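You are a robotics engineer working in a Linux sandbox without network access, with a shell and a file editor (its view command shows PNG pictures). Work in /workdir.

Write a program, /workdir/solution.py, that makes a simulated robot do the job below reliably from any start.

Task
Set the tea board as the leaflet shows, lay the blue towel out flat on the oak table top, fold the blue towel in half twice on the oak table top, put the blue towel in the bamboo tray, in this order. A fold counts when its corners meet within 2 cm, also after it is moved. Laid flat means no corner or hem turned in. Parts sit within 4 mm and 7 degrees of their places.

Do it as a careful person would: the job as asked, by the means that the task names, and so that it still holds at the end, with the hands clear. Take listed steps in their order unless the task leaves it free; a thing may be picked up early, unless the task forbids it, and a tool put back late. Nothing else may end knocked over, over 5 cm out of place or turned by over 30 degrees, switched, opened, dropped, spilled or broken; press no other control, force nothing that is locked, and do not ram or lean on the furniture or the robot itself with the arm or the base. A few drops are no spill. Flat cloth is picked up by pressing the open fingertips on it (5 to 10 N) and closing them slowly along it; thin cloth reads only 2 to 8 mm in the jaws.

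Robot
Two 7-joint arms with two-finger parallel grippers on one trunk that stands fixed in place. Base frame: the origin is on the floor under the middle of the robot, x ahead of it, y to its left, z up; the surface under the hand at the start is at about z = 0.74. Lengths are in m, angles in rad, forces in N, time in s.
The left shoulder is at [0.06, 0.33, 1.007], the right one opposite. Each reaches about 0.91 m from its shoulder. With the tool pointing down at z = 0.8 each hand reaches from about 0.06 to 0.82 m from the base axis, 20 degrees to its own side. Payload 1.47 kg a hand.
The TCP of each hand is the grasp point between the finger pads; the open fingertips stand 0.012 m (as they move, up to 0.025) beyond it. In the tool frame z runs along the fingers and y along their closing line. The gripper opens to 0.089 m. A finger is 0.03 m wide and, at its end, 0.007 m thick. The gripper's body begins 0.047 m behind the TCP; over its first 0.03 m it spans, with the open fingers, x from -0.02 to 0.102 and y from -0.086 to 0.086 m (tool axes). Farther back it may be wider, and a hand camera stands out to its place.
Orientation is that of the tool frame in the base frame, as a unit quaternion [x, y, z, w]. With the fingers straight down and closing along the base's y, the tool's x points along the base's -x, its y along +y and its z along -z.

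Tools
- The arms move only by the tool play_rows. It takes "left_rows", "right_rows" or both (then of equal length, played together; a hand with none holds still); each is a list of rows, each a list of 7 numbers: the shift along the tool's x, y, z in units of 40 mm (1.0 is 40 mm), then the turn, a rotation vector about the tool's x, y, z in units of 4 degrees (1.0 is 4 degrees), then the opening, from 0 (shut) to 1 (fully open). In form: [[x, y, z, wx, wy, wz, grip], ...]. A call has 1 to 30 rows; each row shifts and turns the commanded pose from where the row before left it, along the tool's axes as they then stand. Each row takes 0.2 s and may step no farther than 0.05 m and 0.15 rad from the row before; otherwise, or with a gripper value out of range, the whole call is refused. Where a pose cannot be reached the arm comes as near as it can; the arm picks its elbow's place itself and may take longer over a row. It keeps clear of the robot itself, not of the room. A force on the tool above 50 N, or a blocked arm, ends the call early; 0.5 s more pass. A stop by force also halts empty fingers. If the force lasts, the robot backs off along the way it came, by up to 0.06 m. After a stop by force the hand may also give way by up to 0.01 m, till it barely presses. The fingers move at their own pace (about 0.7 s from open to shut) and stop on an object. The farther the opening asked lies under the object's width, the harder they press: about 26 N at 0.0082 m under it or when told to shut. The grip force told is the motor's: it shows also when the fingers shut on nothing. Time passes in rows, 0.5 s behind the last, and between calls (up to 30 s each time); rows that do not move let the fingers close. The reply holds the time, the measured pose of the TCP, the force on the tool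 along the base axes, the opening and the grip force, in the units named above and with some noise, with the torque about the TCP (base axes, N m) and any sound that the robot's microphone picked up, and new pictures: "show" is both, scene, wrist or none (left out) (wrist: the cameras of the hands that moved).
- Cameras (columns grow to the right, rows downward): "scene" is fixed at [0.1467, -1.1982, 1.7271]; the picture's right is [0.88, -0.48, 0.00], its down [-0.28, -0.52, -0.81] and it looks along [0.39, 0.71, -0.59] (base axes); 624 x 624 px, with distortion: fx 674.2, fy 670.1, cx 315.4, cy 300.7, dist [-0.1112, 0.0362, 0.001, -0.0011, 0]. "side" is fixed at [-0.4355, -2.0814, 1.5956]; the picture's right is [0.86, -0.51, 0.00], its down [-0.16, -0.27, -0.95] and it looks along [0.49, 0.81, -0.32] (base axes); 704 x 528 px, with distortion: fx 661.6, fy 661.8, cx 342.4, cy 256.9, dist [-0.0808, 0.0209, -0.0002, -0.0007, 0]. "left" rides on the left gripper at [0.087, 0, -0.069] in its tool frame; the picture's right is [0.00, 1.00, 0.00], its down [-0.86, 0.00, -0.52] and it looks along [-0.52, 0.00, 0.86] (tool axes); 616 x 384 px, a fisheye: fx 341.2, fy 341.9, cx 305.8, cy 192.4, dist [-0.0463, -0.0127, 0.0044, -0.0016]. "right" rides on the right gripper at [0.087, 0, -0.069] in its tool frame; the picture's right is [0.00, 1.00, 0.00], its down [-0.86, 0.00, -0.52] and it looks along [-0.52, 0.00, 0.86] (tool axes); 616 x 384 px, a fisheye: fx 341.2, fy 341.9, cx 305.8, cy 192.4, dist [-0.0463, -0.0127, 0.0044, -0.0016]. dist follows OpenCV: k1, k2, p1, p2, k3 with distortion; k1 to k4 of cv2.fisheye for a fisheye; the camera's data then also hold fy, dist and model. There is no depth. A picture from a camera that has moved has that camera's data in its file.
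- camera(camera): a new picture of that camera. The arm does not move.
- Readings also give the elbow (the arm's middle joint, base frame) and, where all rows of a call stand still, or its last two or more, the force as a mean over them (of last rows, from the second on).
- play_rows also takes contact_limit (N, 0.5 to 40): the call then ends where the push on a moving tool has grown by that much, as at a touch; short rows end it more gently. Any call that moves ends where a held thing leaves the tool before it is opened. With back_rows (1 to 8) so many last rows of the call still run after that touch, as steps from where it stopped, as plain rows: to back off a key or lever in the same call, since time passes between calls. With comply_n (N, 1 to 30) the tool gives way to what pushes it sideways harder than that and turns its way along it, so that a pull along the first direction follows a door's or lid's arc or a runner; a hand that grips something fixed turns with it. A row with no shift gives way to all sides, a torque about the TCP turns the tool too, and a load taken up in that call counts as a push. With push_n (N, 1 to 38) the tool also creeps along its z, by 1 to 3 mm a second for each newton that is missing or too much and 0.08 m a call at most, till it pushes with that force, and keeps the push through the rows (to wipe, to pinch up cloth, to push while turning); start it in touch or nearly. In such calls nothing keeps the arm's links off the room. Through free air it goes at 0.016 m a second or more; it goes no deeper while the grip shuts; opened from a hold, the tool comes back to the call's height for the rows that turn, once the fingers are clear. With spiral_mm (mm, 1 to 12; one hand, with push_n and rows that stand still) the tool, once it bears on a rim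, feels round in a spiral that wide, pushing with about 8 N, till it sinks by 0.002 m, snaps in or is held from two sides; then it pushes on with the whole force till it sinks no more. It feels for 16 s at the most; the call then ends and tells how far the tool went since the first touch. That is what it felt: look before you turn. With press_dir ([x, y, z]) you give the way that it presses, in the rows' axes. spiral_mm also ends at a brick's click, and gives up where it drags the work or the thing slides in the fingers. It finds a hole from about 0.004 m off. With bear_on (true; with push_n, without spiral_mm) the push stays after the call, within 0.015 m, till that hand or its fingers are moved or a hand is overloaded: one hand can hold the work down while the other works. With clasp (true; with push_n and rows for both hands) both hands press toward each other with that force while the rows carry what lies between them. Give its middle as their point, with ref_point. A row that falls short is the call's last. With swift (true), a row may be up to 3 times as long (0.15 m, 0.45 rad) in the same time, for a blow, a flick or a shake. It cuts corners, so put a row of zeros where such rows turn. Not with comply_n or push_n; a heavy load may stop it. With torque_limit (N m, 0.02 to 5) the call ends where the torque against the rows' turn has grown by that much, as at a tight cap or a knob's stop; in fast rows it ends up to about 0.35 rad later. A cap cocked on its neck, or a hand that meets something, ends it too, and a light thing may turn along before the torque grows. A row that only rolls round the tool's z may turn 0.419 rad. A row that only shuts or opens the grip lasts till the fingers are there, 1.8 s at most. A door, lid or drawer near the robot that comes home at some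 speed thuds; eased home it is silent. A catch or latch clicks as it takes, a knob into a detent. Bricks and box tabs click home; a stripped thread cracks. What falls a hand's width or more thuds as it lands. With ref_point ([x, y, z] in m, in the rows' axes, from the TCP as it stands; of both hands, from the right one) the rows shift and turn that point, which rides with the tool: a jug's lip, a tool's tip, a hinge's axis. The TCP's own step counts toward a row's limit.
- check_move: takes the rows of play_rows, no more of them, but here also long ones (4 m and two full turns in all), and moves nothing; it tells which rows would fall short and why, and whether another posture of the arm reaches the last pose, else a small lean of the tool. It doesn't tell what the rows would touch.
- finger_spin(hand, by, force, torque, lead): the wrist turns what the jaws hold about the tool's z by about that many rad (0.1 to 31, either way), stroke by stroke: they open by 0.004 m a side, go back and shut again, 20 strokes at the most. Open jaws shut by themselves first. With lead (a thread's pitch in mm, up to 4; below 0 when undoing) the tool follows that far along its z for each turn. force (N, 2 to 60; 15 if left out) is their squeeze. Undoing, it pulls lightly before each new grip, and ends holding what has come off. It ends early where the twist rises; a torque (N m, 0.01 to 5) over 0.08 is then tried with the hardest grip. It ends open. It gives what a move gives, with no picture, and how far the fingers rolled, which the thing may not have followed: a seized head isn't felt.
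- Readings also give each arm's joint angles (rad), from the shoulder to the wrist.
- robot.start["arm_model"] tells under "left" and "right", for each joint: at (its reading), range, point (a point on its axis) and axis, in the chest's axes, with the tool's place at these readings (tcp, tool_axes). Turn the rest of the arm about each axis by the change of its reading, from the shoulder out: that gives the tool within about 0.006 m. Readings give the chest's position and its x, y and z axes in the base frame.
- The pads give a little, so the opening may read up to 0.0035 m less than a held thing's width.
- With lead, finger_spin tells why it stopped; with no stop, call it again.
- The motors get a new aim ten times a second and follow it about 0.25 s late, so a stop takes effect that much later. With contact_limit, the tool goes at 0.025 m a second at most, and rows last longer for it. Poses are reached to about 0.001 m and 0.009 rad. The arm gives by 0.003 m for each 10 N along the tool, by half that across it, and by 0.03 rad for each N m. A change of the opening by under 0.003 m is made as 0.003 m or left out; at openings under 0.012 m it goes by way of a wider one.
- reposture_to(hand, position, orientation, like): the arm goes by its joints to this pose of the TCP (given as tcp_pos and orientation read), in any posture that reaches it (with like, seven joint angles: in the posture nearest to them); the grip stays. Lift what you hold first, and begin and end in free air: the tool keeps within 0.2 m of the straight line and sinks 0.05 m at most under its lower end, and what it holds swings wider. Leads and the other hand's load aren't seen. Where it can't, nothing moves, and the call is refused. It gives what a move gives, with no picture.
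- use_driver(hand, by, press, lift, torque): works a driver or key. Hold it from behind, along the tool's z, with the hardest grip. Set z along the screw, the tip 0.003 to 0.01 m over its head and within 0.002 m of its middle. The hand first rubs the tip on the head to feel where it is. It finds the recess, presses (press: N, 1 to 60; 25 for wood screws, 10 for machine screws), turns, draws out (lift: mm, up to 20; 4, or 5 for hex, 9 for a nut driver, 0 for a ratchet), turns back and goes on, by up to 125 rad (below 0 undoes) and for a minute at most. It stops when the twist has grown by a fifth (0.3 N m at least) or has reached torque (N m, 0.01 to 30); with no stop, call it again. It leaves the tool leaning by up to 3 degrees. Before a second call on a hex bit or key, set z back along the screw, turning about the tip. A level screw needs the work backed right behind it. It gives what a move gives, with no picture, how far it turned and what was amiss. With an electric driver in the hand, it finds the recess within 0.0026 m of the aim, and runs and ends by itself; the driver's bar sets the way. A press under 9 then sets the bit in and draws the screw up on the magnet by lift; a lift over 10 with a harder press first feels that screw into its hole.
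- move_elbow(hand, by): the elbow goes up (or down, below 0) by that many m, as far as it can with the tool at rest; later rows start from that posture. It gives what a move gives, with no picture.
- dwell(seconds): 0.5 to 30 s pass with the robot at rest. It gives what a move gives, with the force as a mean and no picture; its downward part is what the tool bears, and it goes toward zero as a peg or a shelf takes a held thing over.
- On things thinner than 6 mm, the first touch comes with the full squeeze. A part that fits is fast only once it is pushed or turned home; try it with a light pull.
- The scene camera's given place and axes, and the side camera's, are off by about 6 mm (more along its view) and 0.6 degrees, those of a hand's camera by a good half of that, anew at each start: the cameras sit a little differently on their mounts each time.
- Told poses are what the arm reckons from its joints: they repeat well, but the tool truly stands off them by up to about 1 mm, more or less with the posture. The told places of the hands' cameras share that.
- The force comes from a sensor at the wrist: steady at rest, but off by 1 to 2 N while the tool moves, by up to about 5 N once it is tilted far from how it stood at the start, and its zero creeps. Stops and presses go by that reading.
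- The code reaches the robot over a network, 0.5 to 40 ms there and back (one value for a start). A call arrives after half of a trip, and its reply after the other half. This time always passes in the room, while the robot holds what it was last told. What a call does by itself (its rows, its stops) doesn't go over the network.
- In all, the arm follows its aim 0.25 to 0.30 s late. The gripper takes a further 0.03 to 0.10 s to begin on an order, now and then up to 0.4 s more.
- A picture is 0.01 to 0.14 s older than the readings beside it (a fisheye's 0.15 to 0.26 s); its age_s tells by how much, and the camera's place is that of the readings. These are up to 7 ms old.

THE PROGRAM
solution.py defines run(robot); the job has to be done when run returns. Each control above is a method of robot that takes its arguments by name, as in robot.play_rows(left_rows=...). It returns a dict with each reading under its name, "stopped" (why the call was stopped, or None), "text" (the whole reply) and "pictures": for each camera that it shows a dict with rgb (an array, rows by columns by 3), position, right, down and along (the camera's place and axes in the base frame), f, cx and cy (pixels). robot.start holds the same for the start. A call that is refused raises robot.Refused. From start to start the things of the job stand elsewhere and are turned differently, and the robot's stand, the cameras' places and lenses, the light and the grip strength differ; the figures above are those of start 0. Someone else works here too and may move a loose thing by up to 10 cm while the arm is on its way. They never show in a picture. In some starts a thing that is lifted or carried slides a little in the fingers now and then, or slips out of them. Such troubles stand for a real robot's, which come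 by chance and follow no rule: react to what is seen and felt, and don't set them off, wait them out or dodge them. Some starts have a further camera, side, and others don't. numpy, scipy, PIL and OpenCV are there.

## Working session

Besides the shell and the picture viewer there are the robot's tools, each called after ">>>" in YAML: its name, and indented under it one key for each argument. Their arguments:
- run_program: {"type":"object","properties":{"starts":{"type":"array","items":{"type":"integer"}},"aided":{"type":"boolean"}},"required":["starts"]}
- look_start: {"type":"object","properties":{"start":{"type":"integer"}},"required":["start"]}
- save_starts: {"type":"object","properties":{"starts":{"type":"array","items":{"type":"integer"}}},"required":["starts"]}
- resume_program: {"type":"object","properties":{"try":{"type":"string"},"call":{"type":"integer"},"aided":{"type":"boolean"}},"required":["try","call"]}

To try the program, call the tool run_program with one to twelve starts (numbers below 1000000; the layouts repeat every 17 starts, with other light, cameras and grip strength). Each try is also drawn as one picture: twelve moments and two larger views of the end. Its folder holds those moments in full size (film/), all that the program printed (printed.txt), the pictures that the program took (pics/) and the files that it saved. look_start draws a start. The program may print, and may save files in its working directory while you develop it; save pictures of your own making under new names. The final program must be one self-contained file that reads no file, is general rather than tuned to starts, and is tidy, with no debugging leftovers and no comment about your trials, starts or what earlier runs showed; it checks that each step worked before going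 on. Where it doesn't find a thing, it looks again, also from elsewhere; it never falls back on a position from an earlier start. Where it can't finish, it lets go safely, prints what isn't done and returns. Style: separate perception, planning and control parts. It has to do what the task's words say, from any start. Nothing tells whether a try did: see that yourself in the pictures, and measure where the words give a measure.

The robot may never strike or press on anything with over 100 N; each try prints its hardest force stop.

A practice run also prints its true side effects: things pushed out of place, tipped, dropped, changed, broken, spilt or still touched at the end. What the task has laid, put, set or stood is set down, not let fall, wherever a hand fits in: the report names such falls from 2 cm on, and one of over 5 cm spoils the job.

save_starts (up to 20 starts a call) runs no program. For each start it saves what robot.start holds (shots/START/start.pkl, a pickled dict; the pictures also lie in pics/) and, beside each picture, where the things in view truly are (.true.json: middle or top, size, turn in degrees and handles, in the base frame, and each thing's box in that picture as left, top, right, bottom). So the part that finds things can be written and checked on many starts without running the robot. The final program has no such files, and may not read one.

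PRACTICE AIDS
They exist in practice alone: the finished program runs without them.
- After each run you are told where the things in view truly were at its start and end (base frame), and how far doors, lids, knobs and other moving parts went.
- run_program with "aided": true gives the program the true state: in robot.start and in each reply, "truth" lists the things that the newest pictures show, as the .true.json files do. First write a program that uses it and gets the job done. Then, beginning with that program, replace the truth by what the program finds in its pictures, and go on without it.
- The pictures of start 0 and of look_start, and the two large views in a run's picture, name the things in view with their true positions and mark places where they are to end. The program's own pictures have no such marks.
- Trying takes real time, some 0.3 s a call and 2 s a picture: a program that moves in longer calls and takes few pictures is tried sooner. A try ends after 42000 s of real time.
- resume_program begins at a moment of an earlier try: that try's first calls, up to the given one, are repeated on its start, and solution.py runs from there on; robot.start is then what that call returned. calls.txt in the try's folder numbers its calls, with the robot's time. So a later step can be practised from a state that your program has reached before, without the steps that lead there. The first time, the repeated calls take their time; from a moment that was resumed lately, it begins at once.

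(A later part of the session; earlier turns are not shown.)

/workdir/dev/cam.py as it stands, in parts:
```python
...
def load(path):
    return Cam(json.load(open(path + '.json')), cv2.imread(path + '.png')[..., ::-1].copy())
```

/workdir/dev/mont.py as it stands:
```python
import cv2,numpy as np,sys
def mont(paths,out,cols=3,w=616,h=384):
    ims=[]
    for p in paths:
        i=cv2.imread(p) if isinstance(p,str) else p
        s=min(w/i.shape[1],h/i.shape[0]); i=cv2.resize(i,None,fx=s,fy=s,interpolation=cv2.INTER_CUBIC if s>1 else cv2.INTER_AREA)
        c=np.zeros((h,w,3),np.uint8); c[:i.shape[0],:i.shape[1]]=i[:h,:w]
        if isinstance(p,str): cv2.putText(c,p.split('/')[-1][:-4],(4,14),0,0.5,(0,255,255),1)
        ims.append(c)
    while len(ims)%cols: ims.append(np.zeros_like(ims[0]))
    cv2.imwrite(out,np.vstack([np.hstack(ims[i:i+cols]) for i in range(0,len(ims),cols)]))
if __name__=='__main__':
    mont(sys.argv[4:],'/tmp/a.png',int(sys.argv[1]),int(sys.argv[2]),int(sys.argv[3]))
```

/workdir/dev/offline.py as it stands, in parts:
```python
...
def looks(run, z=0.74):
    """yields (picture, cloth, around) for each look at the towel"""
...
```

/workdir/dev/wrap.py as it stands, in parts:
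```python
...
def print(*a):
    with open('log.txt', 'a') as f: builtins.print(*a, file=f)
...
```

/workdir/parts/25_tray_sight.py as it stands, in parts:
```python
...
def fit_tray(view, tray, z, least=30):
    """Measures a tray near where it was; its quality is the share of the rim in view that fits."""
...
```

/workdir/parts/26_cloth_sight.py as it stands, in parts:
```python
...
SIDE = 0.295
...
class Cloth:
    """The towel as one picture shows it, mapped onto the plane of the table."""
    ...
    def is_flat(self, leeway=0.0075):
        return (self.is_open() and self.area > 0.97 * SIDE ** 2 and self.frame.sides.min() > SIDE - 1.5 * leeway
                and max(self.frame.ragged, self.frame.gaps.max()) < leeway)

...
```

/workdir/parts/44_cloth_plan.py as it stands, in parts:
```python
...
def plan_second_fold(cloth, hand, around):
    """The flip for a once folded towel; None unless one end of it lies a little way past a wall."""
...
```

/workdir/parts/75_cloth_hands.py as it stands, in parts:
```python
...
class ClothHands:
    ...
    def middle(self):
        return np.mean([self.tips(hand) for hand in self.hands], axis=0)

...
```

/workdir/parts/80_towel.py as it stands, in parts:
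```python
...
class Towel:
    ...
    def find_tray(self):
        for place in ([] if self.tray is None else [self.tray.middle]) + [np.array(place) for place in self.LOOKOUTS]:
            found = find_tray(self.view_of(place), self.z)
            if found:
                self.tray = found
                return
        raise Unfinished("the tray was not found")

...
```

```bash
cd /workdir; cat parts/26_cloth_sight.py; sed -n 296,338p parts/44_cloth_plan.py; cat parts/60_station.py parts/90_run.py
```

```text
# ---------------------------------------------------------------- perception: the towel

SIDE = 0.295
CHECK = SIDE / 6            # from one stripe to the next


@dataclass
class Corner:
    """Where two straight stretches of the outline meet; sides are their ways from there."""
    index: int
    point: np.ndarray
    sides: np.ndarray
    missing: float          # how far the cloth stays short of the point
    chance: float           # that it is one of the towel's own four


@dataclass
class Frame:
    """The four straight edges of a spread or folded towel. Corners go counterclockwise; gaps tell
    how far the cloth stays short of each, and ragged how far the outline strays from the edges."""
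    corners: np.ndarray
    gaps: np.ndarray
    ragged: float

    @property
    def sides(self):
        return np.linalg.norm(np.roll(self.corners, -1, 0) - self.corners, axis=1)

    def facing(self, way):
        """The edge that faces a way best; an edge has the number of its first corner."""
        edges = np.roll(self.corners, -1, 0) - self.corners
        return int(np.argmax(edges @ left_of(heading(way)) / self.sides))

    def between(self, edge, share):
        """The ends of a line from an edge to the opposite one, at a share of that edge's length."""
        a, b, c, d = np.roll(self.corners, -edge, 0)
        return a + share * (b - a), d + share * (c - d)


class Cloth:
    """The towel as one picture shows it, mapped onto the plane of the table."""

    STEP = 0.0015
    PACE = 0.002            # between the points of the outline

    def __init__(self, view, z, near):
        self.view, self.z, self.low = view, z, np.asarray(near[:2]) - 0.36
        self.grid = plane_grid(self.low, self.low + 0.72, self.STEP)
        self.tones, self.seen = view.sample(at(self.grid, z + 0.002))
        blue = ndimage.binary_opening(self.seen & (self.tones[..., 2] < -0.6), np.ones((2, 2)))
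        pale = self.seen & (self.tones[..., 2] < -0.25) & (ndimage.distance_transform_edt(~blue) * self.STEP < 0.012)
        self.mask = ndimage.binary_fill_holes(biggest_patch(ndimage.binary_opening(pale, np.ones((3, 3)))))
        self.area = self.mask.sum() * self.STEP ** 2
        self.found = self.area > 0.003
        self.whole = self.found and bool(self.seen[ndimage.binary_dilation(self.mask, np.ones((5, 5)))].all())
        self.middle = self.grid[self.mask].mean(0) if self.found else np.asarray(near[:2])
        if self.found:
            self.red = self.tones[..., 0] + self.tones[..., 1]
            inside = ndimage.distance_transform_edt(self.mask) * self.STEP > 0.0095
            self.slopes = [ndimage.gaussian_filter(self.red, 1.0, order=order) * inside for order in ((1, 0), (0, 1))]
            self.outline = self._outline()
            self.along = self._chords(-7, 7)
            self.inward = turned(self.along, math.pi / 2)
            self.hem, self.level = self._look_inward()
            self.corners = self._corners()
            self.frame = self._frame()

    def at(self, image, points):
        cells = (np.asarray(points) - self.low) / self.STEP
        return ndimage.map_coordinates(image, np.moveaxis(cells, -1, 0), order=1, mode="nearest")

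    def stretch(self, first, last):
        """The indices of the outline from first to last, counterclockwise."""
        return np.arange(first, first + (last - first) % len(self.outline) + 1) % len(self.outline)

    def bends(self, reach):
        """How far the outline turns to the left at each point, judged over reach points to either side."""
        before, after = self._chords(-reach, 0), self._chords(0, reach)
        return wrap(np.arctan2(after[:, 1], after[:, 0]) - np.arctan2(before[:, 1], before[:, 0]))

    def _chords(self, first, last):
        chords = np.roll(self.outline, -last, 0) - np.roll(self.outline, -first, 0)
        return chords / np.maximum(np.linalg.norm(chords, axis=1, keepdims=True), 1e-9)

    def _outline(self):
        """Evenly spaced points round the cloth, counterclockwise."""
        line = max(cv2.findContours(self.mask.astype(np.uint8), cv2.RETR_EXTERNAL, cv2.CHAIN_APPROX_NONE)[0], key=len)
        line = ndimage.gaussian_filter1d(self.low + line[:, 0, ::-1] * self.STEP, 1.0, axis=0, mode="wrap")
        line = np.vstack([line, line[:1]])
        run = np.append(0, np.cumsum(np.linalg.norm(np.diff(line, axis=0), axis=1)))
        marks = np.arange(0, run[-1], self.PACE)
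        return np.stack([np.interp(marks, run, line[:, k]) for k in (0, 1)], -1)

    def _look_inward(self):
        """How much each point of the outline looks like a hem, and how level the cloth lies there.

        The stripes meet a hem squarely and keep a check's width from it; at a fold they don't.
        Level cloth is of a deeper blue than sloping cloth.
        """
        points = self.outline[:, None] + np.linspace(0.011, 0.034, 9)[:, None] * self.inward[:, None]
        across = sum(self.at(slope, points) * self.inward[:, k:k + 1] for k, slope in enumerate(self.slopes))
        crossings = ndimage.uniform_filter1d((across ** 2).mean(1), 21, mode="wrap")
        depth = ndimage.minimum_filter(ndimage.uniform_filter(self.tones[..., 1] + self.tones[..., 2], 3), 5)
        deepest = np.percentile(depth[self.mask], 10)
        level = np.clip(1 - (self.at(depth, points) - deepest) / 0.35, 0, 1).mean(1)
        return 1 / (1 + (crossings / 0.002) ** 2), ndimage.uniform_filter1d(level, 15, mode="wrap")

    def _corners(self):
        bends, count, corners = self.bends(16), len(self.outline), []
        for i in np.flatnonzero((bends == ndimage.maximum_filter1d(bends, 25, mode="wrap")) & (bends > 0.95)):
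            arms = [self.outline[(i + sign * np.arange(6, 23)) % count] for sign in (1, -1)]
            sides = np.array([unit(arm[-5:].mean(0) - arm[:5].mean(0)) for arm in arms])
            angle = math.atan2(sides[1] @ left_of(sides[0]), sides[0] @ sides[1])
            if 0.4 < angle < 2.2:
                first, second = arms[0].mean(0), arms[1].mean(0)
                point = first + sides[0] * np.linalg.solve(sides.T, second - first)[0]
                missing = np.linalg.norm(self.outline - point, axis=1).min()
                corners.append(Corner(int(i), point, sides, missing, self._chance(point, sides, angle, missing)))
        return corners

    def _chance(self, point, sides, angle, missing):
        """The towel's own corners are square and sharp, stick far out, and are plain blue up to
        the first stripe."""
        patch = point + plane_grid((0, 0), (0.057, 0.057), 0.002) @ sides
        red = self.at(self.red, patch)
        stripe = max(line[21:28].max() - line[6:17].max() for line in (red[:, 5:17].mean(1), red[5:17].mean(0)))
        pattern = np.hypot(*(self.at(slope, patch[5:16, 5:16]) for slope in self.slopes)).mean()
        out = norm(point - self.middle) / np.linalg.norm(self.outline - self.middle, axis=1).max()
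        odds = (2.3 * stripe - 1.3 * math.log(pattern + 0.005) - 190 * missing - 2.1 * abs(angle - math.pi / 2)
                + 3.9 * out - 6.8)
        return 1 / (1 + math.exp(-odds))

    def _frame(self):
        """None, unless the cloth is roughly a rectangle."""
        box = cv2.boxPoints(cv2.minAreaRect((self.outline * 1000).astype(np.float32))).astype(float) / 1000
        box = box if (box[2] - box[1]) @ left_of(box[1] - box[0]) > 0 else box[::-1]
        if self.area < 0.8 * norm(box[1] - box[0]) * norm(box[2] - box[1]):
            return None
        normals, offsets = [], []
        for a, b in zip(box, np.roll(box, -1, 0)):
            inward = left_of(unit(b - a))
            on_edge = (abs((self.outline - (a + b) / 2) @ unit(b - a)) < 0.38 * norm(b - a)) & (self.inward @ inward > 0.6)
            if on_edge.sum() < 10:
                return None
            line = cv2.fitLine(self.outline[on_edge].astype(np.float32), cv2.DIST_L1, 0, 1e-4, 1e-3).ravel().astype(float)
            normals.append(left_of(line[:2]) * np.sign(left_of(line[:2]) @ inward))
            offsets.append(normals[-1] @ line[2:])
        corners = np.array([np.linalg.solve([normals[i - 1], normals[i]], [offsets[i - 1], offsets[i]]) for i in range(4)])
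        gaps = np.linalg.norm(self.outline[:, None] - corners, axis=-1).min(0)
        return Frame(corners, gaps, float(abs((self.outline @ np.transpose(normals) - offsets).min(1)).max()))

    def halfway(self, first, last):
        """The middle of the cloth itself between points on opposite hems. It lies at the edge
        of the middle stripe, on the side of the hem that has a stripe of its own."""
        way, middle = unit(last - first), (first + last) / 2
        band = np.linspace(-0.018, 0.018, 19)[:, None] * left_of(way)
        shifts = np.arange(-0.02, 0.0201, 0.0005)
        teeth = shifts[:, None] + CHECK * np.arange(-1, 2)
        stripes = np.median(self.at(self.red, middle + teeth[..., None, None] * way + band), -1).sum(1)
        stripe = shifts[np.argmax(ndimage.gaussian_filter1d(stripes, 5.0, mode="nearest"))]
        blueness = self.tones[..., 0] - self.tones[..., 2]
        rim = np.arange(0.0, 0.0101, 0.001)[:, None, None] * way
        pale = [np.median(self.at(blueness, end + inward * rim + band), -1).max() for end, inward in ((first, 1), (last, -1))]
        return middle + (stripe + 0.003 * np.sign(pale[1] - pale[0])) * way

    def is_open(self, ragged=0.017):
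        """Whether it lies in one layer, but for creases and curled corners."""
        return bool(self.whole and self.frame and self.area > 0.925 * SIDE ** 2 and self.frame.sides.min() > SIDE - 0.026
                    and self.frame.ragged < ragged)

    def is_flat(self, leeway=0.0075):
        return (self.is_open() and self.area > 0.97 * SIDE ** 2 and self.frame.sides.min() > SIDE - 1.5 * leeway
                and max(self.frame.ragged, self.frame.gaps.max()) < leeway)

    def is_doubled(self):
        """Whether it lies about as if folded once."""
        sides = np.sort(self.frame.sides) if self.frame else np.zeros(4)
        return sides[2] > 0.26 and 0.12 < sides[0] and sides[1] < 0.185 and 0.42 < self.area / SIDE ** 2 < 0.6

    def misfit(self, length, width):
        """How far it is from a rectangle of that size. A layer that is out of line adds to the size."""
        if not (self.whole and self.frame):
            return math.inf
        sides = self.frame.sides
        return max(self.frame.ragged / 2, min(abs(sides - np.roll([length, width] * 2, shift)).max() for shift in (0, 1)))

    def moved(self, view, place, radius, z):
        """How far the outline round a place lies from where a closer view shows it."""
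        near = np.linalg.norm(self.outline - place, axis=1) < radius
        offsets = np.arange(-0.02, 0.0201, 0.001)
        tones, seen = view.sample(at(self.outline[near, None] + offsets[:, None] * self.inward[near, None], z + 0.002))
        wrong = np.sum(((tones[..., 2] < -0.25) != (offsets > 0)) & seen, 1)[seen.mean(1) > 0.7] * 0.001
        return float(np.percentile(wrong, 65)) if len(wrong) else 0.0
        near, far = frame.between(edge, share)
        return Hold(near + 0.034 * unit(far - near), angle_of(far - near), 0.034, thickest=0.0035)

    for first, last in itertools.product((0.085, 0.17, 0.255), repeat=2):
        yield 1 - 1.5 * (first + last), hold(first), hold(1 - last), True


def plan_two_hand_spread(cloth, around, yaws_now, depth, turn_over=False):
    """A grasp and a lay that drags the cloth after the hands, with the same face up unless it is to turn over; or None."""
    return plan_pair(hold_pairs(cloth, depth), cloth, around, yaws_now, turn_over=turn_over)


def plan_combing(cloth, around, yaws_now, depth):
    """The same for a towel that is nearly open. The corner that looks shortest is drawn over the
    table's edge, or else the towel gets a quarter turn, after which that may be done."""
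    def use(a, b):
        gaps, trailing = cloth.frame.gaps, np.linalg.norm(cloth.frame.corners - (a + b) / 2, axis=1) > 0.75 * SIDE
        return 1.0 if gaps[trailing].max(initial=0.0) > gaps.max() - 0.004 else 0.3 * (abs(unit(a - b)[0]) > 0.7)

    pairs = [(worth * use(a.point, b.point), a, b, True) for worth, a, b, whole_hem in hold_pairs(cloth, depth) if whole_hem and cloth.frame]
    return plan_pair(pairs, cloth, around, yaws_now, CombLay)


def plan_peel(open_side, cloth, around, yaws_now, _):
    """The same for a towel that lies doubled, where a hold at an edge would take both halves."""
    return plan_pair(peel_pairs(cloth, open_side), cloth, around, yaws_now) if cloth.is_doubled() else None


def plan_pair(pairs, cloth, around, yaws_now, kind=Lay, turn_over=False):
    lays, best, best_worth = {}, None, 0.01
    for worth, a, b, whole_hem in sorted(pairs, key=lambda pair: -pair[0])[:150]:
        for right, left in ((a, b), (b, a)):
            across = left.point - right.point
            way = 0.0 if ((cloth.middle - right.point) @ left_of(across) > 0) != turn_over else math.pi
            if (worth <= best_worth or way not in kind.WAYS or unit(across)[1] < -0.35
                    or arms_apart({"left": left.point, "right": right.point}) < 0.115):
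                continue
            if (way, whole_hem) not in lays:
                lays[way, whole_hem] = plan_lay(around, list(SHOULDER), kind(SIDE if whole_hem else SIDE + 0.04), SIDE,
                                                way + np.radians(np.arange(-20, 21, 5)))
            lay = lays[way, whole_hem]
            if lay is None:
                continue

# ---------------------------------------------------------------- the robot at its table

class Unfinished(Exception):
    """A step that could not be done."""


class Station:
    """The arms, their cameras and what is known of the table."""

    TRAVEL = 0.2            # height over the table at which an empty hand is above everything

    def __init__(self, robot):
        self.robot = robot
        self.arms = Arms(robot)
        self.mounts = {"left": np.zeros(6), "right": np.zeros(6)}
        self.z = 0.74
        self.table = TableMap()

    def view(self, hand):
        picture = self.robot.camera(camera=hand)["pictures"][hand]
        return View(picture, self.arms.pose(hand), self.arms.opening(hand), self.mounts[hand])

    def travel(self, poses, openings=None, rest=0, ceiling=None):
        """Moves empty hands to poses, by way of a height that clears the things on the table."""
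        level = self.z + (ceiling or self.TRAVEL)
        for hand in filter(self.arms.wound_up, poses):
            self.unwind(hand)
        for _ in range(2):
            starts = {hand: self.arms.pose(hand) for hand in poses}
            far = any(norm((pose.p - starts[hand].p)[:2]) > 0.02 or abs(pose.yaw - starts[hand].yaw) > 0.2
                      for hand, pose in poses.items())
            stops = [stop for stop in (starts, poses) if far and min(pose.p[2] for pose in stop.values()) < level - 0.005]
            ways = {hand: [stop[hand].at_height(max(level, stop[hand].p[2])) for stop in stops] + [pose]
                    for hand, pose in poses.items()}
            ways = {hand: [within_reach(hand, pose) for pose in way] for hand, way in ways.items()}
            if self.arms.move(ways, speed=0.24, openings=openings, rest=rest):
                for hand in poses:
                    self.arms.raise_elbow(hand)
                return True
            for hand in poses:
                self.unwind(hand)
        return False

    def unwind(self, hand):
        """Draws an empty hand back into free air and gives its arm an easy posture there."""
        here, home = self.arms.pose(hand), self.home(hand)
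        level, out = max(here.p[2], self.z + self.TRAVEL), (here.p - SHOULDER[hand])[:2]
        if not self.arms.go(hand, within_reach(hand, here.at_height(level))) and norm(out) < 0.36:
            roomier = Pose(at(SHOULDER[hand][:2] + 0.36 * unit(out), self.arms.pose(hand).p[2] + 0.02), home.yaw)
            if self.arms.go(hand, roomier, speed=0.025, contact_limit=4):
                self.arms.go(hand, roomier.at_height(level))
        self.arms.go(hand, replace(self.arms.pose(hand), p=(here.p + home.p) / 2).at_height(home.p[2]))
        self.arms.reposture(hand, home)

    def swing_elbow_out(self, hand):
        """Close to its shoulder, a hand only gets down to the table with the elbow away from the trunk."""
        here = self.arms.pose(hand)
        if norm((here.p - SHOULDER[hand])[:2]) < NEAREST and self.arms.elbow_outward(hand) < 0.02:
            high = here.at_height(self.z + self.TRAVEL)
            if self.arms.go(hand, high) and self.arms.reposture(hand, high, swing=0.45):
                self.arms.go(hand, here, rest=2)

    def home(self, hand, aside=0.0):
        place = np.array([0.36, SHOULDER[hand][1] + math.copysign(aside, SHOULDER[hand][1]), self.z + 0.3])
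        return Pose(place, allowed_yaw(hand, place, self.arms.pose(hand).yaw))

    def look_from(self, hand, pose, opening=None, ceiling=None):
        self.travel({hand: pose}, None if opening is None else {hand: opening}, rest=2, ceiling=ceiling)
        return self.view(hand)

    def withdraw(self):
        """Sets down whatever a hand may still hold, and takes both hands clear."""
        for hand in SHOULDER:
            opening = self.arms.opening(hand)
            if opening > self.arms.grip[hand] * MAX_OPENING + 0.001:
                self.arms.go(hand, self.arms.pose(hand).at_height(self.z + 0.03), speed=0.025, contact_limit=3)
                self.arms.jaws({hand: opening + 0.02})
        self.travel({hand: self.home(hand) for hand in SHOULDER})


def run(robot):
    station = Station(robot)
    tea = TeaSet(station)
    undone = ["setting the tea board", "laying the towel flat, folding it twice and putting it in the tray"]
    try:
        tea.run()
        undone.pop(0)
        print("The tea board is set.")
        Towel(station, tea).run()
        print("The towel lies folded in the tray.")
    except Unfinished as reason:
        print(f"Stopped, since {reason}. Not done: {'; '.join(undone)}.")
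    finally:
        station.withdraw()
```

```bash
cd /workdir; cat dev/offline.py; cat /tmp/t.py; ls; ls runs 2>/dev/null | tail -5; cat dev/durs.py dev/crop.py
```

```text
"""rebuilds the program's looks from the pictures of an unaided try"""
import sys, glob, json, os, pickle, re
import numpy as np
from PIL import Image
def code():
    g = {'__name__': 'sol'}
    import types; m = types.ModuleType('sol'); sys.modules['sol'] = m
    exec(''.join(open(f).read() for f in sorted(glob.glob('/workdir/parts/*.py'))), m.__dict__); return m
S = code()
def pics(run):
    return sorted([f for f in glob.glob(f'/workdir/runs/{run}/pics/*.png') if not os.path.basename(f).startswith('000')], key=lambda f: int(os.path.basename(f).split('_')[0]))
def view(f, mount=np.zeros(6), opening=0.089):
    j = json.load(open(f[:-4] + '.json')); j['rgb'] = np.array(Image.open(f).convert('RGB'))
    A = np.array([j['right'], j['down'], j['along']]); axes = (np.linalg.inv(S.CAMERA_AXES) @ A).T
    u, _, vt = np.linalg.svd(axes); axes = u @ vt
    pose = S.Pose.from_axes(np.array(j['position']) - axes @ S.CAMERA_IN_TOOL, axes, 0.0)
    v = S.View(j, pose, opening, mount); v.file = f; v.pose = pose; return v
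def looks(run, z=0.74):
    """yields (picture, cloth, around) for each look at the towel"""
    F = pics(run); far = [view(f) for f in F[:2]]
    board = max(filter(None, [S.find_board(v, z, S.MAP_LOW, S.MAP_HIGH) for v in far]), key=lambda b: b.quality)
    mount, board = S.calibrate([view(f) for f in F[2:6]] + far, board)
    table = S.TableMap()
    for v in far: v.remount(mount); table.add(v, z)
    table.add_under(S.board_points(board))
    towel = S.towel_points(far, z); table.add_under(towel); place = towel[:, :2].mean(0); tray = None
    pot = S.Thing(S.POT, board.point(S.POT_SEAT), 1.0, board.yaw + np.pi / 2)
    placed = [pot, S.Thing(S.INFUSER, pot.foot + 0.028 * S.UP, 1.0), S.Thing(S.LID, pot.foot + 0.059 * S.UP, 1.0)] + [S.Thing(S.CUP, board.point(s), 1.0) for s in S.CUP_SEATS]
    for f in F[25:]:
        j = json.load(open(f[:-4] + '.json'))
        if 'left' in f or j['position'][2] < z + 0.33: yield f, None, None; continue
        v = view(f, mount); table.add(v, z)
        cloth = S.Cloth(v, z, place)
        if not cloth.found: continue
        place = cloth.middle
        fit = tray and S.fit_tray(v, tray, z)
        if not fit or fit.quality < 0.6 or S.norm(fit.middle - tray.middle) > 0.008: tray = S.find_tray(v, z) or tray
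        table.add_under(cloth.grid[cloth.mask][::5])
        clutter = np.vstack([S.body_points(t) for t in placed] + [S.board_points(board), table.backdrop(z)])
        yield f, cloth, tray and S.Surroundings(table, board, tray, clutter, z, [])
def text(c):
    F = c.frame
    return 'area %.2f whole %d open %d flat %d ' % (c.area / S.SIDE ** 2, c.whole, c.is_open(), c.is_flat()) + ('sides %s gaps %s rag %.0f' % (np.round(F.sides * 1000).astype(int), np.round(F.gaps * 1000).astype(int), F.ragged * 1000) if F else '')
if __name__ == '__main__':
    for run in sys.argv[1:]:
        print('==', run); other = []
        for f, c, around in looks(run):
            n = os.path.basename(f)[:-4]
            if c is None: other.append(n); continue
            print(n.split('_')[0], text(c), '@', c.middle.round(2), '|', ' '.join(o.replace('_right', 'r').replace('_left', 'l') for o in other[-3:])); other = []
import sys; sys.path.insert(0, '/workdir/dev')
from offline import *
from sol import *
from durs import table
import pickle
keep = {}
for s in sys.argv[1:]:
    run = '054_start' + s; T = table(run); prev = None
    for f, c, around in looks(run):
        if c is None or not around: continue
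        n = int(os.path.basename(f).split('_')[0]); keep[n] = (c.view.file, c.view.place, c.view.axes, around.tray, c.middle, c.view.told_place, c.view.told_axes)
        if 0.47 < c.area / SIDE ** 2 < 0.56 and c.frame and (T[n][1].split()[1:3] and 2.4 < float(T[n][1].replace('1.2m ', '').split()[2].rstrip('mr')) < 3.1):
            c2 = Cloth(c.view, 0.742, c.middle); fl = plan_second_fold(c2, 'left', around)
            print(s, n, np.round(c2.frame.sides * 1000).astype(int), fl and 'over %.0f len %.0f' % (1000 * fl.over, 1000 * (fl.over + fl.far)), 'tray', around.tray.middle.round(4), '|', T[n][1])
    pickle.dump(keep, open(f'/tmp/keep{s}.pkl', 'wb')); keep = {}
build.sh
dev
old
parts
pics
rep
runs
shots
solution.py
start0
054_start5008
054_start5009
054_start5010
054_start5011
054_start5012
"""durations of the calls between the camera calls that show a once folded towel"""
import sys, re
sys.path.insert(0, '/workdir/dev')
from offline import pics
import os
def table(run):
    L = [l.split() for l in open(f'/workdir/runs/{run}/calls.txt') if l[0].isdigit()]
    F = pics(run); cams = [i for i, l in enumerate(L) if l[3] == 'camera']
    assert len(F) == len(cams), (len(F), len(cams))
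    out = {}
    for f, a, b in zip(F, cams, cams[1:] + [len(L)]):
        out[int(os.path.basename(f).split('_')[0])] = (int(L[a][0]), ' '.join('%.1f%s' % (float(L[i][1]) - float(L[i - 1][1]), '' if L[i][3] == 'play_rows' else L[i][3][0]) for i in range(a + 1, b)))
    return out
if __name__ == '__main__':
    for spec in sys.argv[1:]:
        s, ns = spec.split(':'); T = table('054_start' + s if len(s) == 4 else s)
        for n in ns.split(','): print(s, n, T[int(n)])
import sys, glob, cv2, numpy as np
sys.path.insert(0, '/workdir/dev')
from mont import mont
ims = []
for spec in sys.argv[2:]:
    s, ns = spec.split(':')
    for n in ns.split(','):
        f = glob.glob(f'/workdir/runs/{s if "_" in s else "054_start" + s}/pics/{int(n):03d}_*.png')[0]; i = cv2.imread(f)
        b = (i[..., 0].astype(int) > i[..., 2].astype(int) + 25).astype(np.uint8); k, lab, st, _ = cv2.connectedComponentsWithStats(cv2.morphologyEx(b, cv2.MORPH_CLOSE, np.ones((9, 9))))
        x, y, w, h, _ = st[1 + np.argmax(st[1:, 4])]; r = max(w, h) // 2 + 22
        c = cv2.resize(cv2.getRectSubPix(i, (2 * r, 2 * r), (x + w / 2, y + h / 2)), (460, 460), interpolation=cv2.INTER_CUBIC)
        cv2.putText(c, f'{s[-4:]} {n}', (4, 16), 0, 0.6, (0, 255, 255), 2); ims.append(c)
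mont(ims, '/tmp/a.png', int(sys.argv[1]), 460, 460)
```

```bash
cd /workdir; ls runs/054_start5002; ls runs/054_start5002/pics | wc -l; cat runs/054_start5002/printed.txt | cut -c1-300 | head -30; ls shots | head -40; grep -n "def clutter" -A14 parts/70_tea.py; grep -n "backdrop" parts/*.py
```

```text
calls.txt
film
film.png
pics
printed.txt
solution.py
176
The tea board is set.
The towel lies flat.
The second fold did not come out right.
The towel lies flat.
The second fold did not come out right.
The towel lies flat.
The towel lies folded in the tray.
0
1
10
11
12
13
14
15
16
2
3
4
5
6
7
8
9
130:    def clutter(self, but=None):
131-        things = [body_points(thing) for thing in self.loose + self.placed if thing is not but]
132-        return np.vstack(things + [board_points(self.board), self.towel, self.station.table.backdrop(self.station.z)])
133-
134-    def seat_of(self, kind, local):
135-        if kind in (INFUSER, LID):
136-            return at(self.placed[-1].foot, self.board.point(local)[2] + self.FOOT_OVER_BOARD[kind])
137-        return self.board.point(local)
138-
139-    def hover(self, thing, yaw):
140-        back = 0.04 * heading(yaw) if thing.kind is POT else np.zeros(2)
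141-        pose = Pose(thing.foot + at(-back, thing.kind.height + 0.06), yaw)
142-        self.station.travel({self.HAND: pose}, {self.HAND: approach_opening(thing.kind)}, rest=2, ceiling=0.15)
143-        self.station.swing_elbow_out(self.HAND)
144-        return self.station.view(self.HAND)
parts/24_table_sight.py:65:    def backdrop(self, z):
parts/70_tea.py:132:        return np.vstack(things + [board_points(self.board), self.towel, self.station.table.backdrop(self.station.z)])
```

```bash
cd /workdir; cat > /tmp/u.py <<'E'
import sys; sys.path.insert(0, '/workdir/dev')
from offline import *
from sol import *
for s in sys.argv[1:]:
    run = '054_start' + s; last = None
    for f, c, around in looks(run):
        if c is None or not around: continue
        n = int(os.path.basename(f).split('_')[0])
        if c.frame and 0.45 < c.area / SIDE ** 2 < 0.58 or c.is_flat():
            t = around.tray; fit = fit_tray(c.view, t, 0.74); found = find_tray(c.view, 0.74)
            c2 = Cloth(c.view, 0.742, c.middle); fl = c2.frame and c.area < 0.6 * SIDE ** 2 and plan_second_fold(c2, 'left', around)
            print(s, n, 'area %.2f' % (c.area / SIDE ** 2), 'tray', t.middle.round(4), round(t.yaw, 3), 'fit', fit.middle.round(4), '%.2f' % fit.quality, 'found', found and found.middle.round(4), fl and 'over %.0f len %.0f' % (1000 * fl.over, 1000 * (fl.over + fl.far)), flush=True)
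E
(time python3 /tmp/u.py 5002) > /tmp/u1.txt 2>&1 & (python3 /tmp/u.py 5003 > /tmp/u2.txt 2>&1); wait; cat /tmp/u1.txt /tmp/u2.txt
```

```text
5002 211 area 1.00 tray [0.3627 0.3607] -0.003 fit [0.3628 0.3605] 0.81 found [0.3796 0.3611] False
5002 226 area 0.52 tray [0.3627 0.3607] -0.003 fit [0.3618 0.3613] 0.74 found None over 17 len 284
5002 228 area 0.52 tray [0.3627 0.3607] -0.003 fit [0.3617 0.3601] 0.73 found None over 17 len 284
5002 239 area 0.50 tray [0.3627 0.3607] -0.003 fit [0.3621 0.3607] 0.73 found None over 11 len 278
5002 251 area 0.46 tray [0.3627 0.3607] -0.003 fit [0.3617 0.3615] 0.70 found None None
5002 312 area 1.00 tray [0.3627 0.3607] -0.003 fit [0.3667 0.3603] 0.72 found [0.3809 0.3615] False
5002 326 area 0.52 tray [0.3627 0.3607] -0.003 fit [0.3619 0.3586] 0.74 found None over 18 len 285
5002 328 area 0.52 tray [0.3627 0.3607] -0.003 fit [0.3618 0.3596] 0.74 found None over 18 len 285
5002 339 area 0.52 tray [0.3627 0.3607] -0.003 fit [0.3617 0.3608] 0.73 found None over 21 len 286
5002 341 area 0.52 tray [0.3627 0.3607] -0.003 fit [0.3618 0.3604] 0.73 found None over 21 len 286
5002 352 area 0.51 tray [0.3627 0.3607] -0.003 fit [0.3627 0.3594] 0.73 found None over 18 len 279
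5002 354 area 0.51 tray [0.3627 0.3607] -0.003 fit [0.362  0.3589] 0.72 found None over 18 len 279
5002 365 area 0.50 tray [0.3627 0.3607] -0.003 fit [0.3621 0.3602] 0.74 found None over 17 len 275
5002 384 area 0.48 tray [0.3627 0.3607] -0.003 fit [0.3627 0.3607] 0.80 found [0.3798 0.3607] None
5002 395 area 0.48 tray [0.3627 0.3607] -0.003 fit [0.3586 0.3602] 0.91 found None None
5002 481 area 1.00 tray [0.3627 0.3607] -0.003 fit [0.3613 0.3607] 0.85 found [0.3613 0.3605] False
5002 495 area 0.53 tray [0.3627 0.3607] -0.003 fit [0.3615 0.3605] 0.74 found None over 20 len 288
5002 497 area 0.52 tray [0.3627 0.3607] -0.003 fit [0.3618 0.3604] 0.74 found None over 19 len 288

real	1m2.867s
user	1m0.077s
sys	0m1.687s
5003 229 area 1.00 tray [0.3313 0.41  ] -0.002 fit [0.3301 0.4091] 0.96 found [0.33   0.4093] False
5003 244 area 0.53 tray [0.3313 0.41  ] -0.002 fit [0.3314 0.4101] 0.97 found None over 24 len 290
5003 246 area 0.53 tray [0.3313 0.41  ] -0.002 fit [0.3314 0.41  ] 0.97 found None over 24 len 290
5003 428 area 0.99 tray [0.3313 0.41  ] -0.002 fit [0.3291 0.4128] 0.94 found [0.3299 0.4131] False
5003 445 area 0.52 tray [0.3313 0.41  ] -0.002 fit [0.331 0.412] 0.98 found None over 25 len 289
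5003 447 area 0.52 tray [0.3313 0.41  ] -0.002 fit [0.3311 0.4119] 0.98 found None over 25 len 290
5003 632 area 1.00 tray [0.3313 0.41  ] -0.002 fit [0.3309 0.4134] 0.96 found [0.3292 0.413 ] False
5003 645 area 0.53 tray [0.3313 0.41  ] -0.002 fit [0.3312 0.4122] 0.98 found None over 22 len 289
5003 647 area 0.53 tray [0.3313 0.41  ] -0.002 fit [0.3311 0.4123] 0.98 found None over 22 len 289
5003 656 area 0.48 tray [0.3313 0.41  ] -0.002 fit [0.3311 0.4125] 0.96 found [0.33   0.4139] None
5003 1051 area 0.50 tray [0.3313 0.41  ] -0.002 fit [0.3315 0.4138] 0.98 found None over 15 len 283
5003 1053 area 0.51 tray [0.3313 0.41  ] -0.002 fit [0.3314 0.4141] 0.98 found None over 16 len 283
5003 1061 area 0.48 tray [0.3313 0.41  ] -0.002 fit [0.3311 0.4121] 0.97 found None None
5003 1074 area 0.49 tray [0.3313 0.41  ] -0.002 fit [0.3303 0.4115] 0.96 found [0.3303 0.4113] None
```

>>> save_starts:
  starts: [5002,5003]

```text
shots/5002: start.pkl, pics/000_scene.true.json, pics/000_right.true.json, pics/000_left.true.json, pics/000_side.true.json
shots/5003: start.pkl, pics/000_scene.true.json, pics/000_right.true.json, pics/000_left.true.json, pics/000_side.true.json
```

```bash
cd /workdir; python3 - <<'E'
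import json
for s in (5002, 5003):
    j = json.load(open(f'shots/{s}/pics/000_scene.true.json'))
    L = j if isinstance(j, list) else j.get('things', j)
    for t in L:
        if 'tray' in str(t): print(s, str(t)[:400])
E
python3 - <<'E'
import sys; sys.path.insert(0, '/workdir/dev')
from mont import mont
import cv2, glob
ims = [cv2.imread(glob.glob(f'/workdir/runs/054_start5002/pics/{n:03d}_*.png')[0]) for n in (211, 226, 481, 495)]
mont(ims, '/tmp/a.png', 2, 924, 576)
E
```

```text
5002 {'name': 'cloth tray', 'top': [0.38, 0.36, 0.745], 'size': [0.195, 0.195], 'yaw': -90.0}
5002 {'name': 'bamboo tray', 'centre': [0.38, 0.36, 0.751], 'size': [0.205, 0.205, 0.022], 'yaw': -90.0, 'tilt': 0, 'foot_top_z': [0.74, 0.762], 'box': [270, 135, 357, 200]}
5003 {'name': 'cloth tray', 'top': [0.33, 0.41, 0.745], 'size': [0.195, 0.195], 'yaw': -90.0}
5003 {'name': 'bamboo tray', 'centre': [0.33, 0.41, 0.751], 'size': [0.205, 0.205, 0.022], 'yaw': -90.0, 'tilt': 0, 'foot_top_z': [0.74, 0.762], 'box': [267, 334, 408, 451]}
```

View /tmp/a.png

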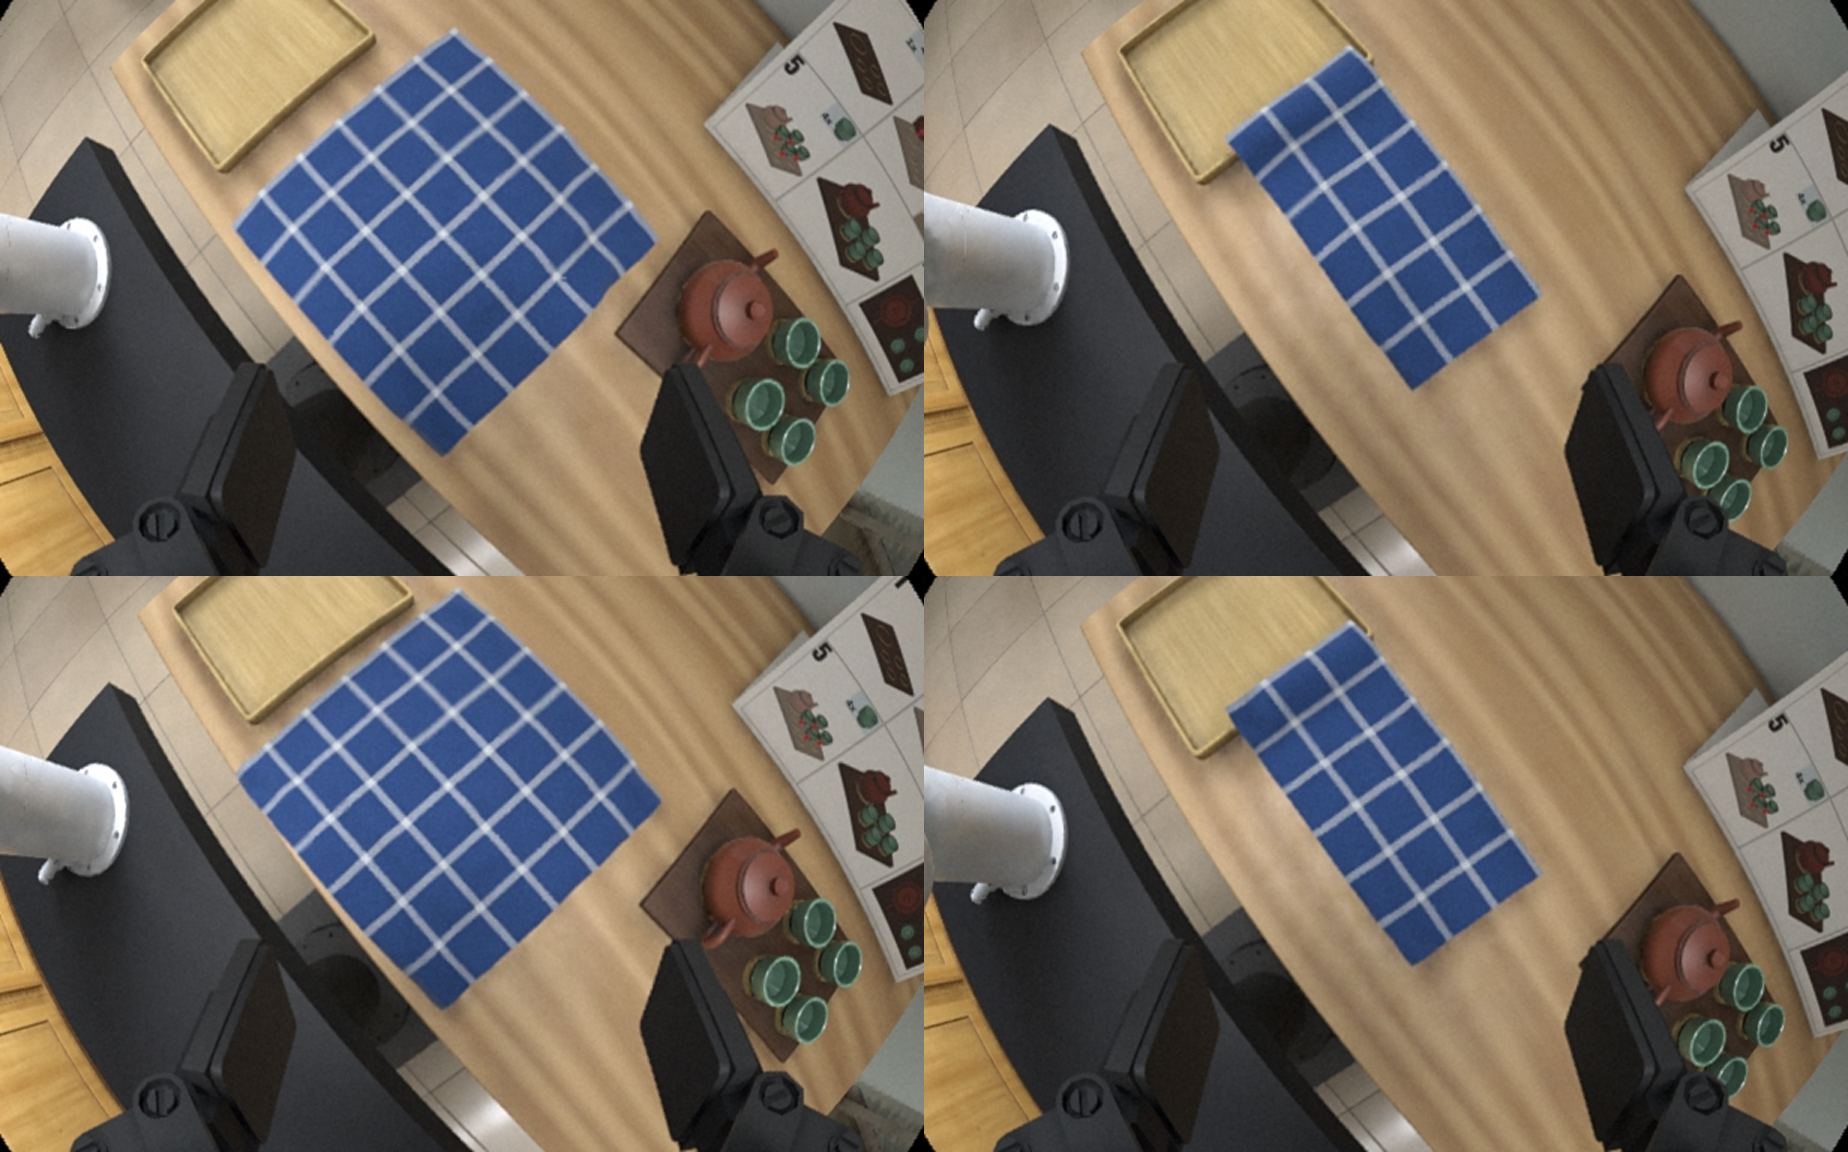

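```bash
cd /workdir; grep -n "def hand_boxes" -A16 parts/40_plan.py; grep -n "def finger_reach" -A6 parts/*.py; grep -n "def glide" -A18 parts/50_control.py
```

```text
28:def hand_boxes(opening):
29-    """The hand as boxes (low and high corner) in the tool's frame, for its side toward +y."""
30-    tip, half = finger_reach(opening), opening / 2
31-    return np.array([[[-0.015, half, tip - 0.014], [0.015, half + 0.007, tip]],
32-                     [[-0.015, half, tip - 0.036], [0.015, half + 0.011, tip - 0.014]],
33-                     [[-0.018, half, -0.047], [0.018, half + 0.03, tip - 0.036]],
34-                     [[-0.02, 0.0, -0.08], [0.04, max(0.06, half + 0.042), -0.047]],
35-                     [[0.04, 0.0, -0.12], [0.112, 0.027, -0.047]],
36-                     [[-0.07, 0.0, -0.26], [0.06, 0.06, -0.08]]])
37-
38-
39-def hand_room(pose, opening, clutter):
40-    """The least distance between the hand and any of the points."""
41-    local = (clutter[np.linalg.norm(clutter[:, :2] - pose.p[:2], axis=1) < 0.22] - pose.p) @ pose.axes
42-    local[:, 1] = abs(local[:, 1])
43-    boxes = hand_boxes(opening)
44-    outside = np.maximum(boxes[:, 0] - local[:, None], local[:, None] - boxes[:, 1])
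parts/10_geometry.py:84:def finger_reach(opening):
parts/10_geometry.py-85-    """How far the fingertips stand beyond the TCP; they swing out as they close."""
parts/10_geometry.py-86-    return float(np.interp(opening, [0.0, 0.03, 0.05, 0.07, MAX_OPENING], [0.025, 0.0248, 0.0228, 0.0185, 0.012]))
parts/10_geometry.py-87-
58:    def glide(self, hand, poses, openings):
59-        """Goes through poses that are a row apart, with an opening for each."""
60-        grips = [float(width / MAX_OPENING) for width in openings]
61-        self.grip[hand] = grips[-1]
62-        return self.play({hand: [self.pose(hand), *poses]}, {hand: grips})
63-
64-    def play(self, tracks, grips, **options):
65-        """Plays tracks of poses. Where an arm falls short, it tries again with its elbow raised."""
66-        done, total, setbacks = 0, len(next(iter(grips.values()))), 0
67-        while done < total:
68-            end = min(done + 30, total)
69-            rows = {hand + "_rows": [self._row(a, b, grip) for a, b, grip in
70-                                     zip(track[done:end], track[done + 1:], grips[hand][done:])]
71-                    for hand, track in tracks.items()}
72-            unhindered = self._call(self.robot.play_rows, **rows, **options)
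73-            reached = {hand: self._follow(hand, track, done, end) for hand, track in tracks.items()}
74-            if not unhindered:
75-                return False
76-            short = [hand for hand in tracks if hand + " hand out of reach" in self.reading["text"]]
```

```bash
cd /workdir; python3 dev/durs.py 5002:228,239,328,341,354,365,497 5003:246,447,647,1053; python3 dev/crop.py 4 5002:228,239,251,328,339,352,365,497 5003:647,656,1053,1061
```

```text
5002 228 (192, '3.4 1.2m 1.2 2.8 3.2 2.9 1.4 1.6 3.8')
5002 239 (202, '5.9 1.3')
5002 328 (284, '3.3 1.2 2.8 3.7 3.0 1.0 1.4 1.6 3.8')
5002 341 (296, '3.2 1.2 2.8 3.1 3.0 1.0 1.4 1.6 3.8')
5002 354 (308, '3.4 1.2 2.8 3.2 3.0 0.9 1.4 1.6 3.8')
5002 365 (318, '5.7 1.4')
5002 497 (444, '3.3 1.2 2.8 3.2 5.2 1.3 1.6 3.4')
5003 246 (209, '3.4 1.1 3.0 3.2 5.2 1.3 1.6 3.6')
5003 447 (397, '3.5 1.2 3.0 3.2 5.1 1.4 1.6 3.7')
5003 647 (589, '3.7 1.3 2.9 3.2 1.4 1.5 4.0')
5003 1053 (984, '3.4 1.2 2.5 3.2 1.4 1.5 4.8')
```

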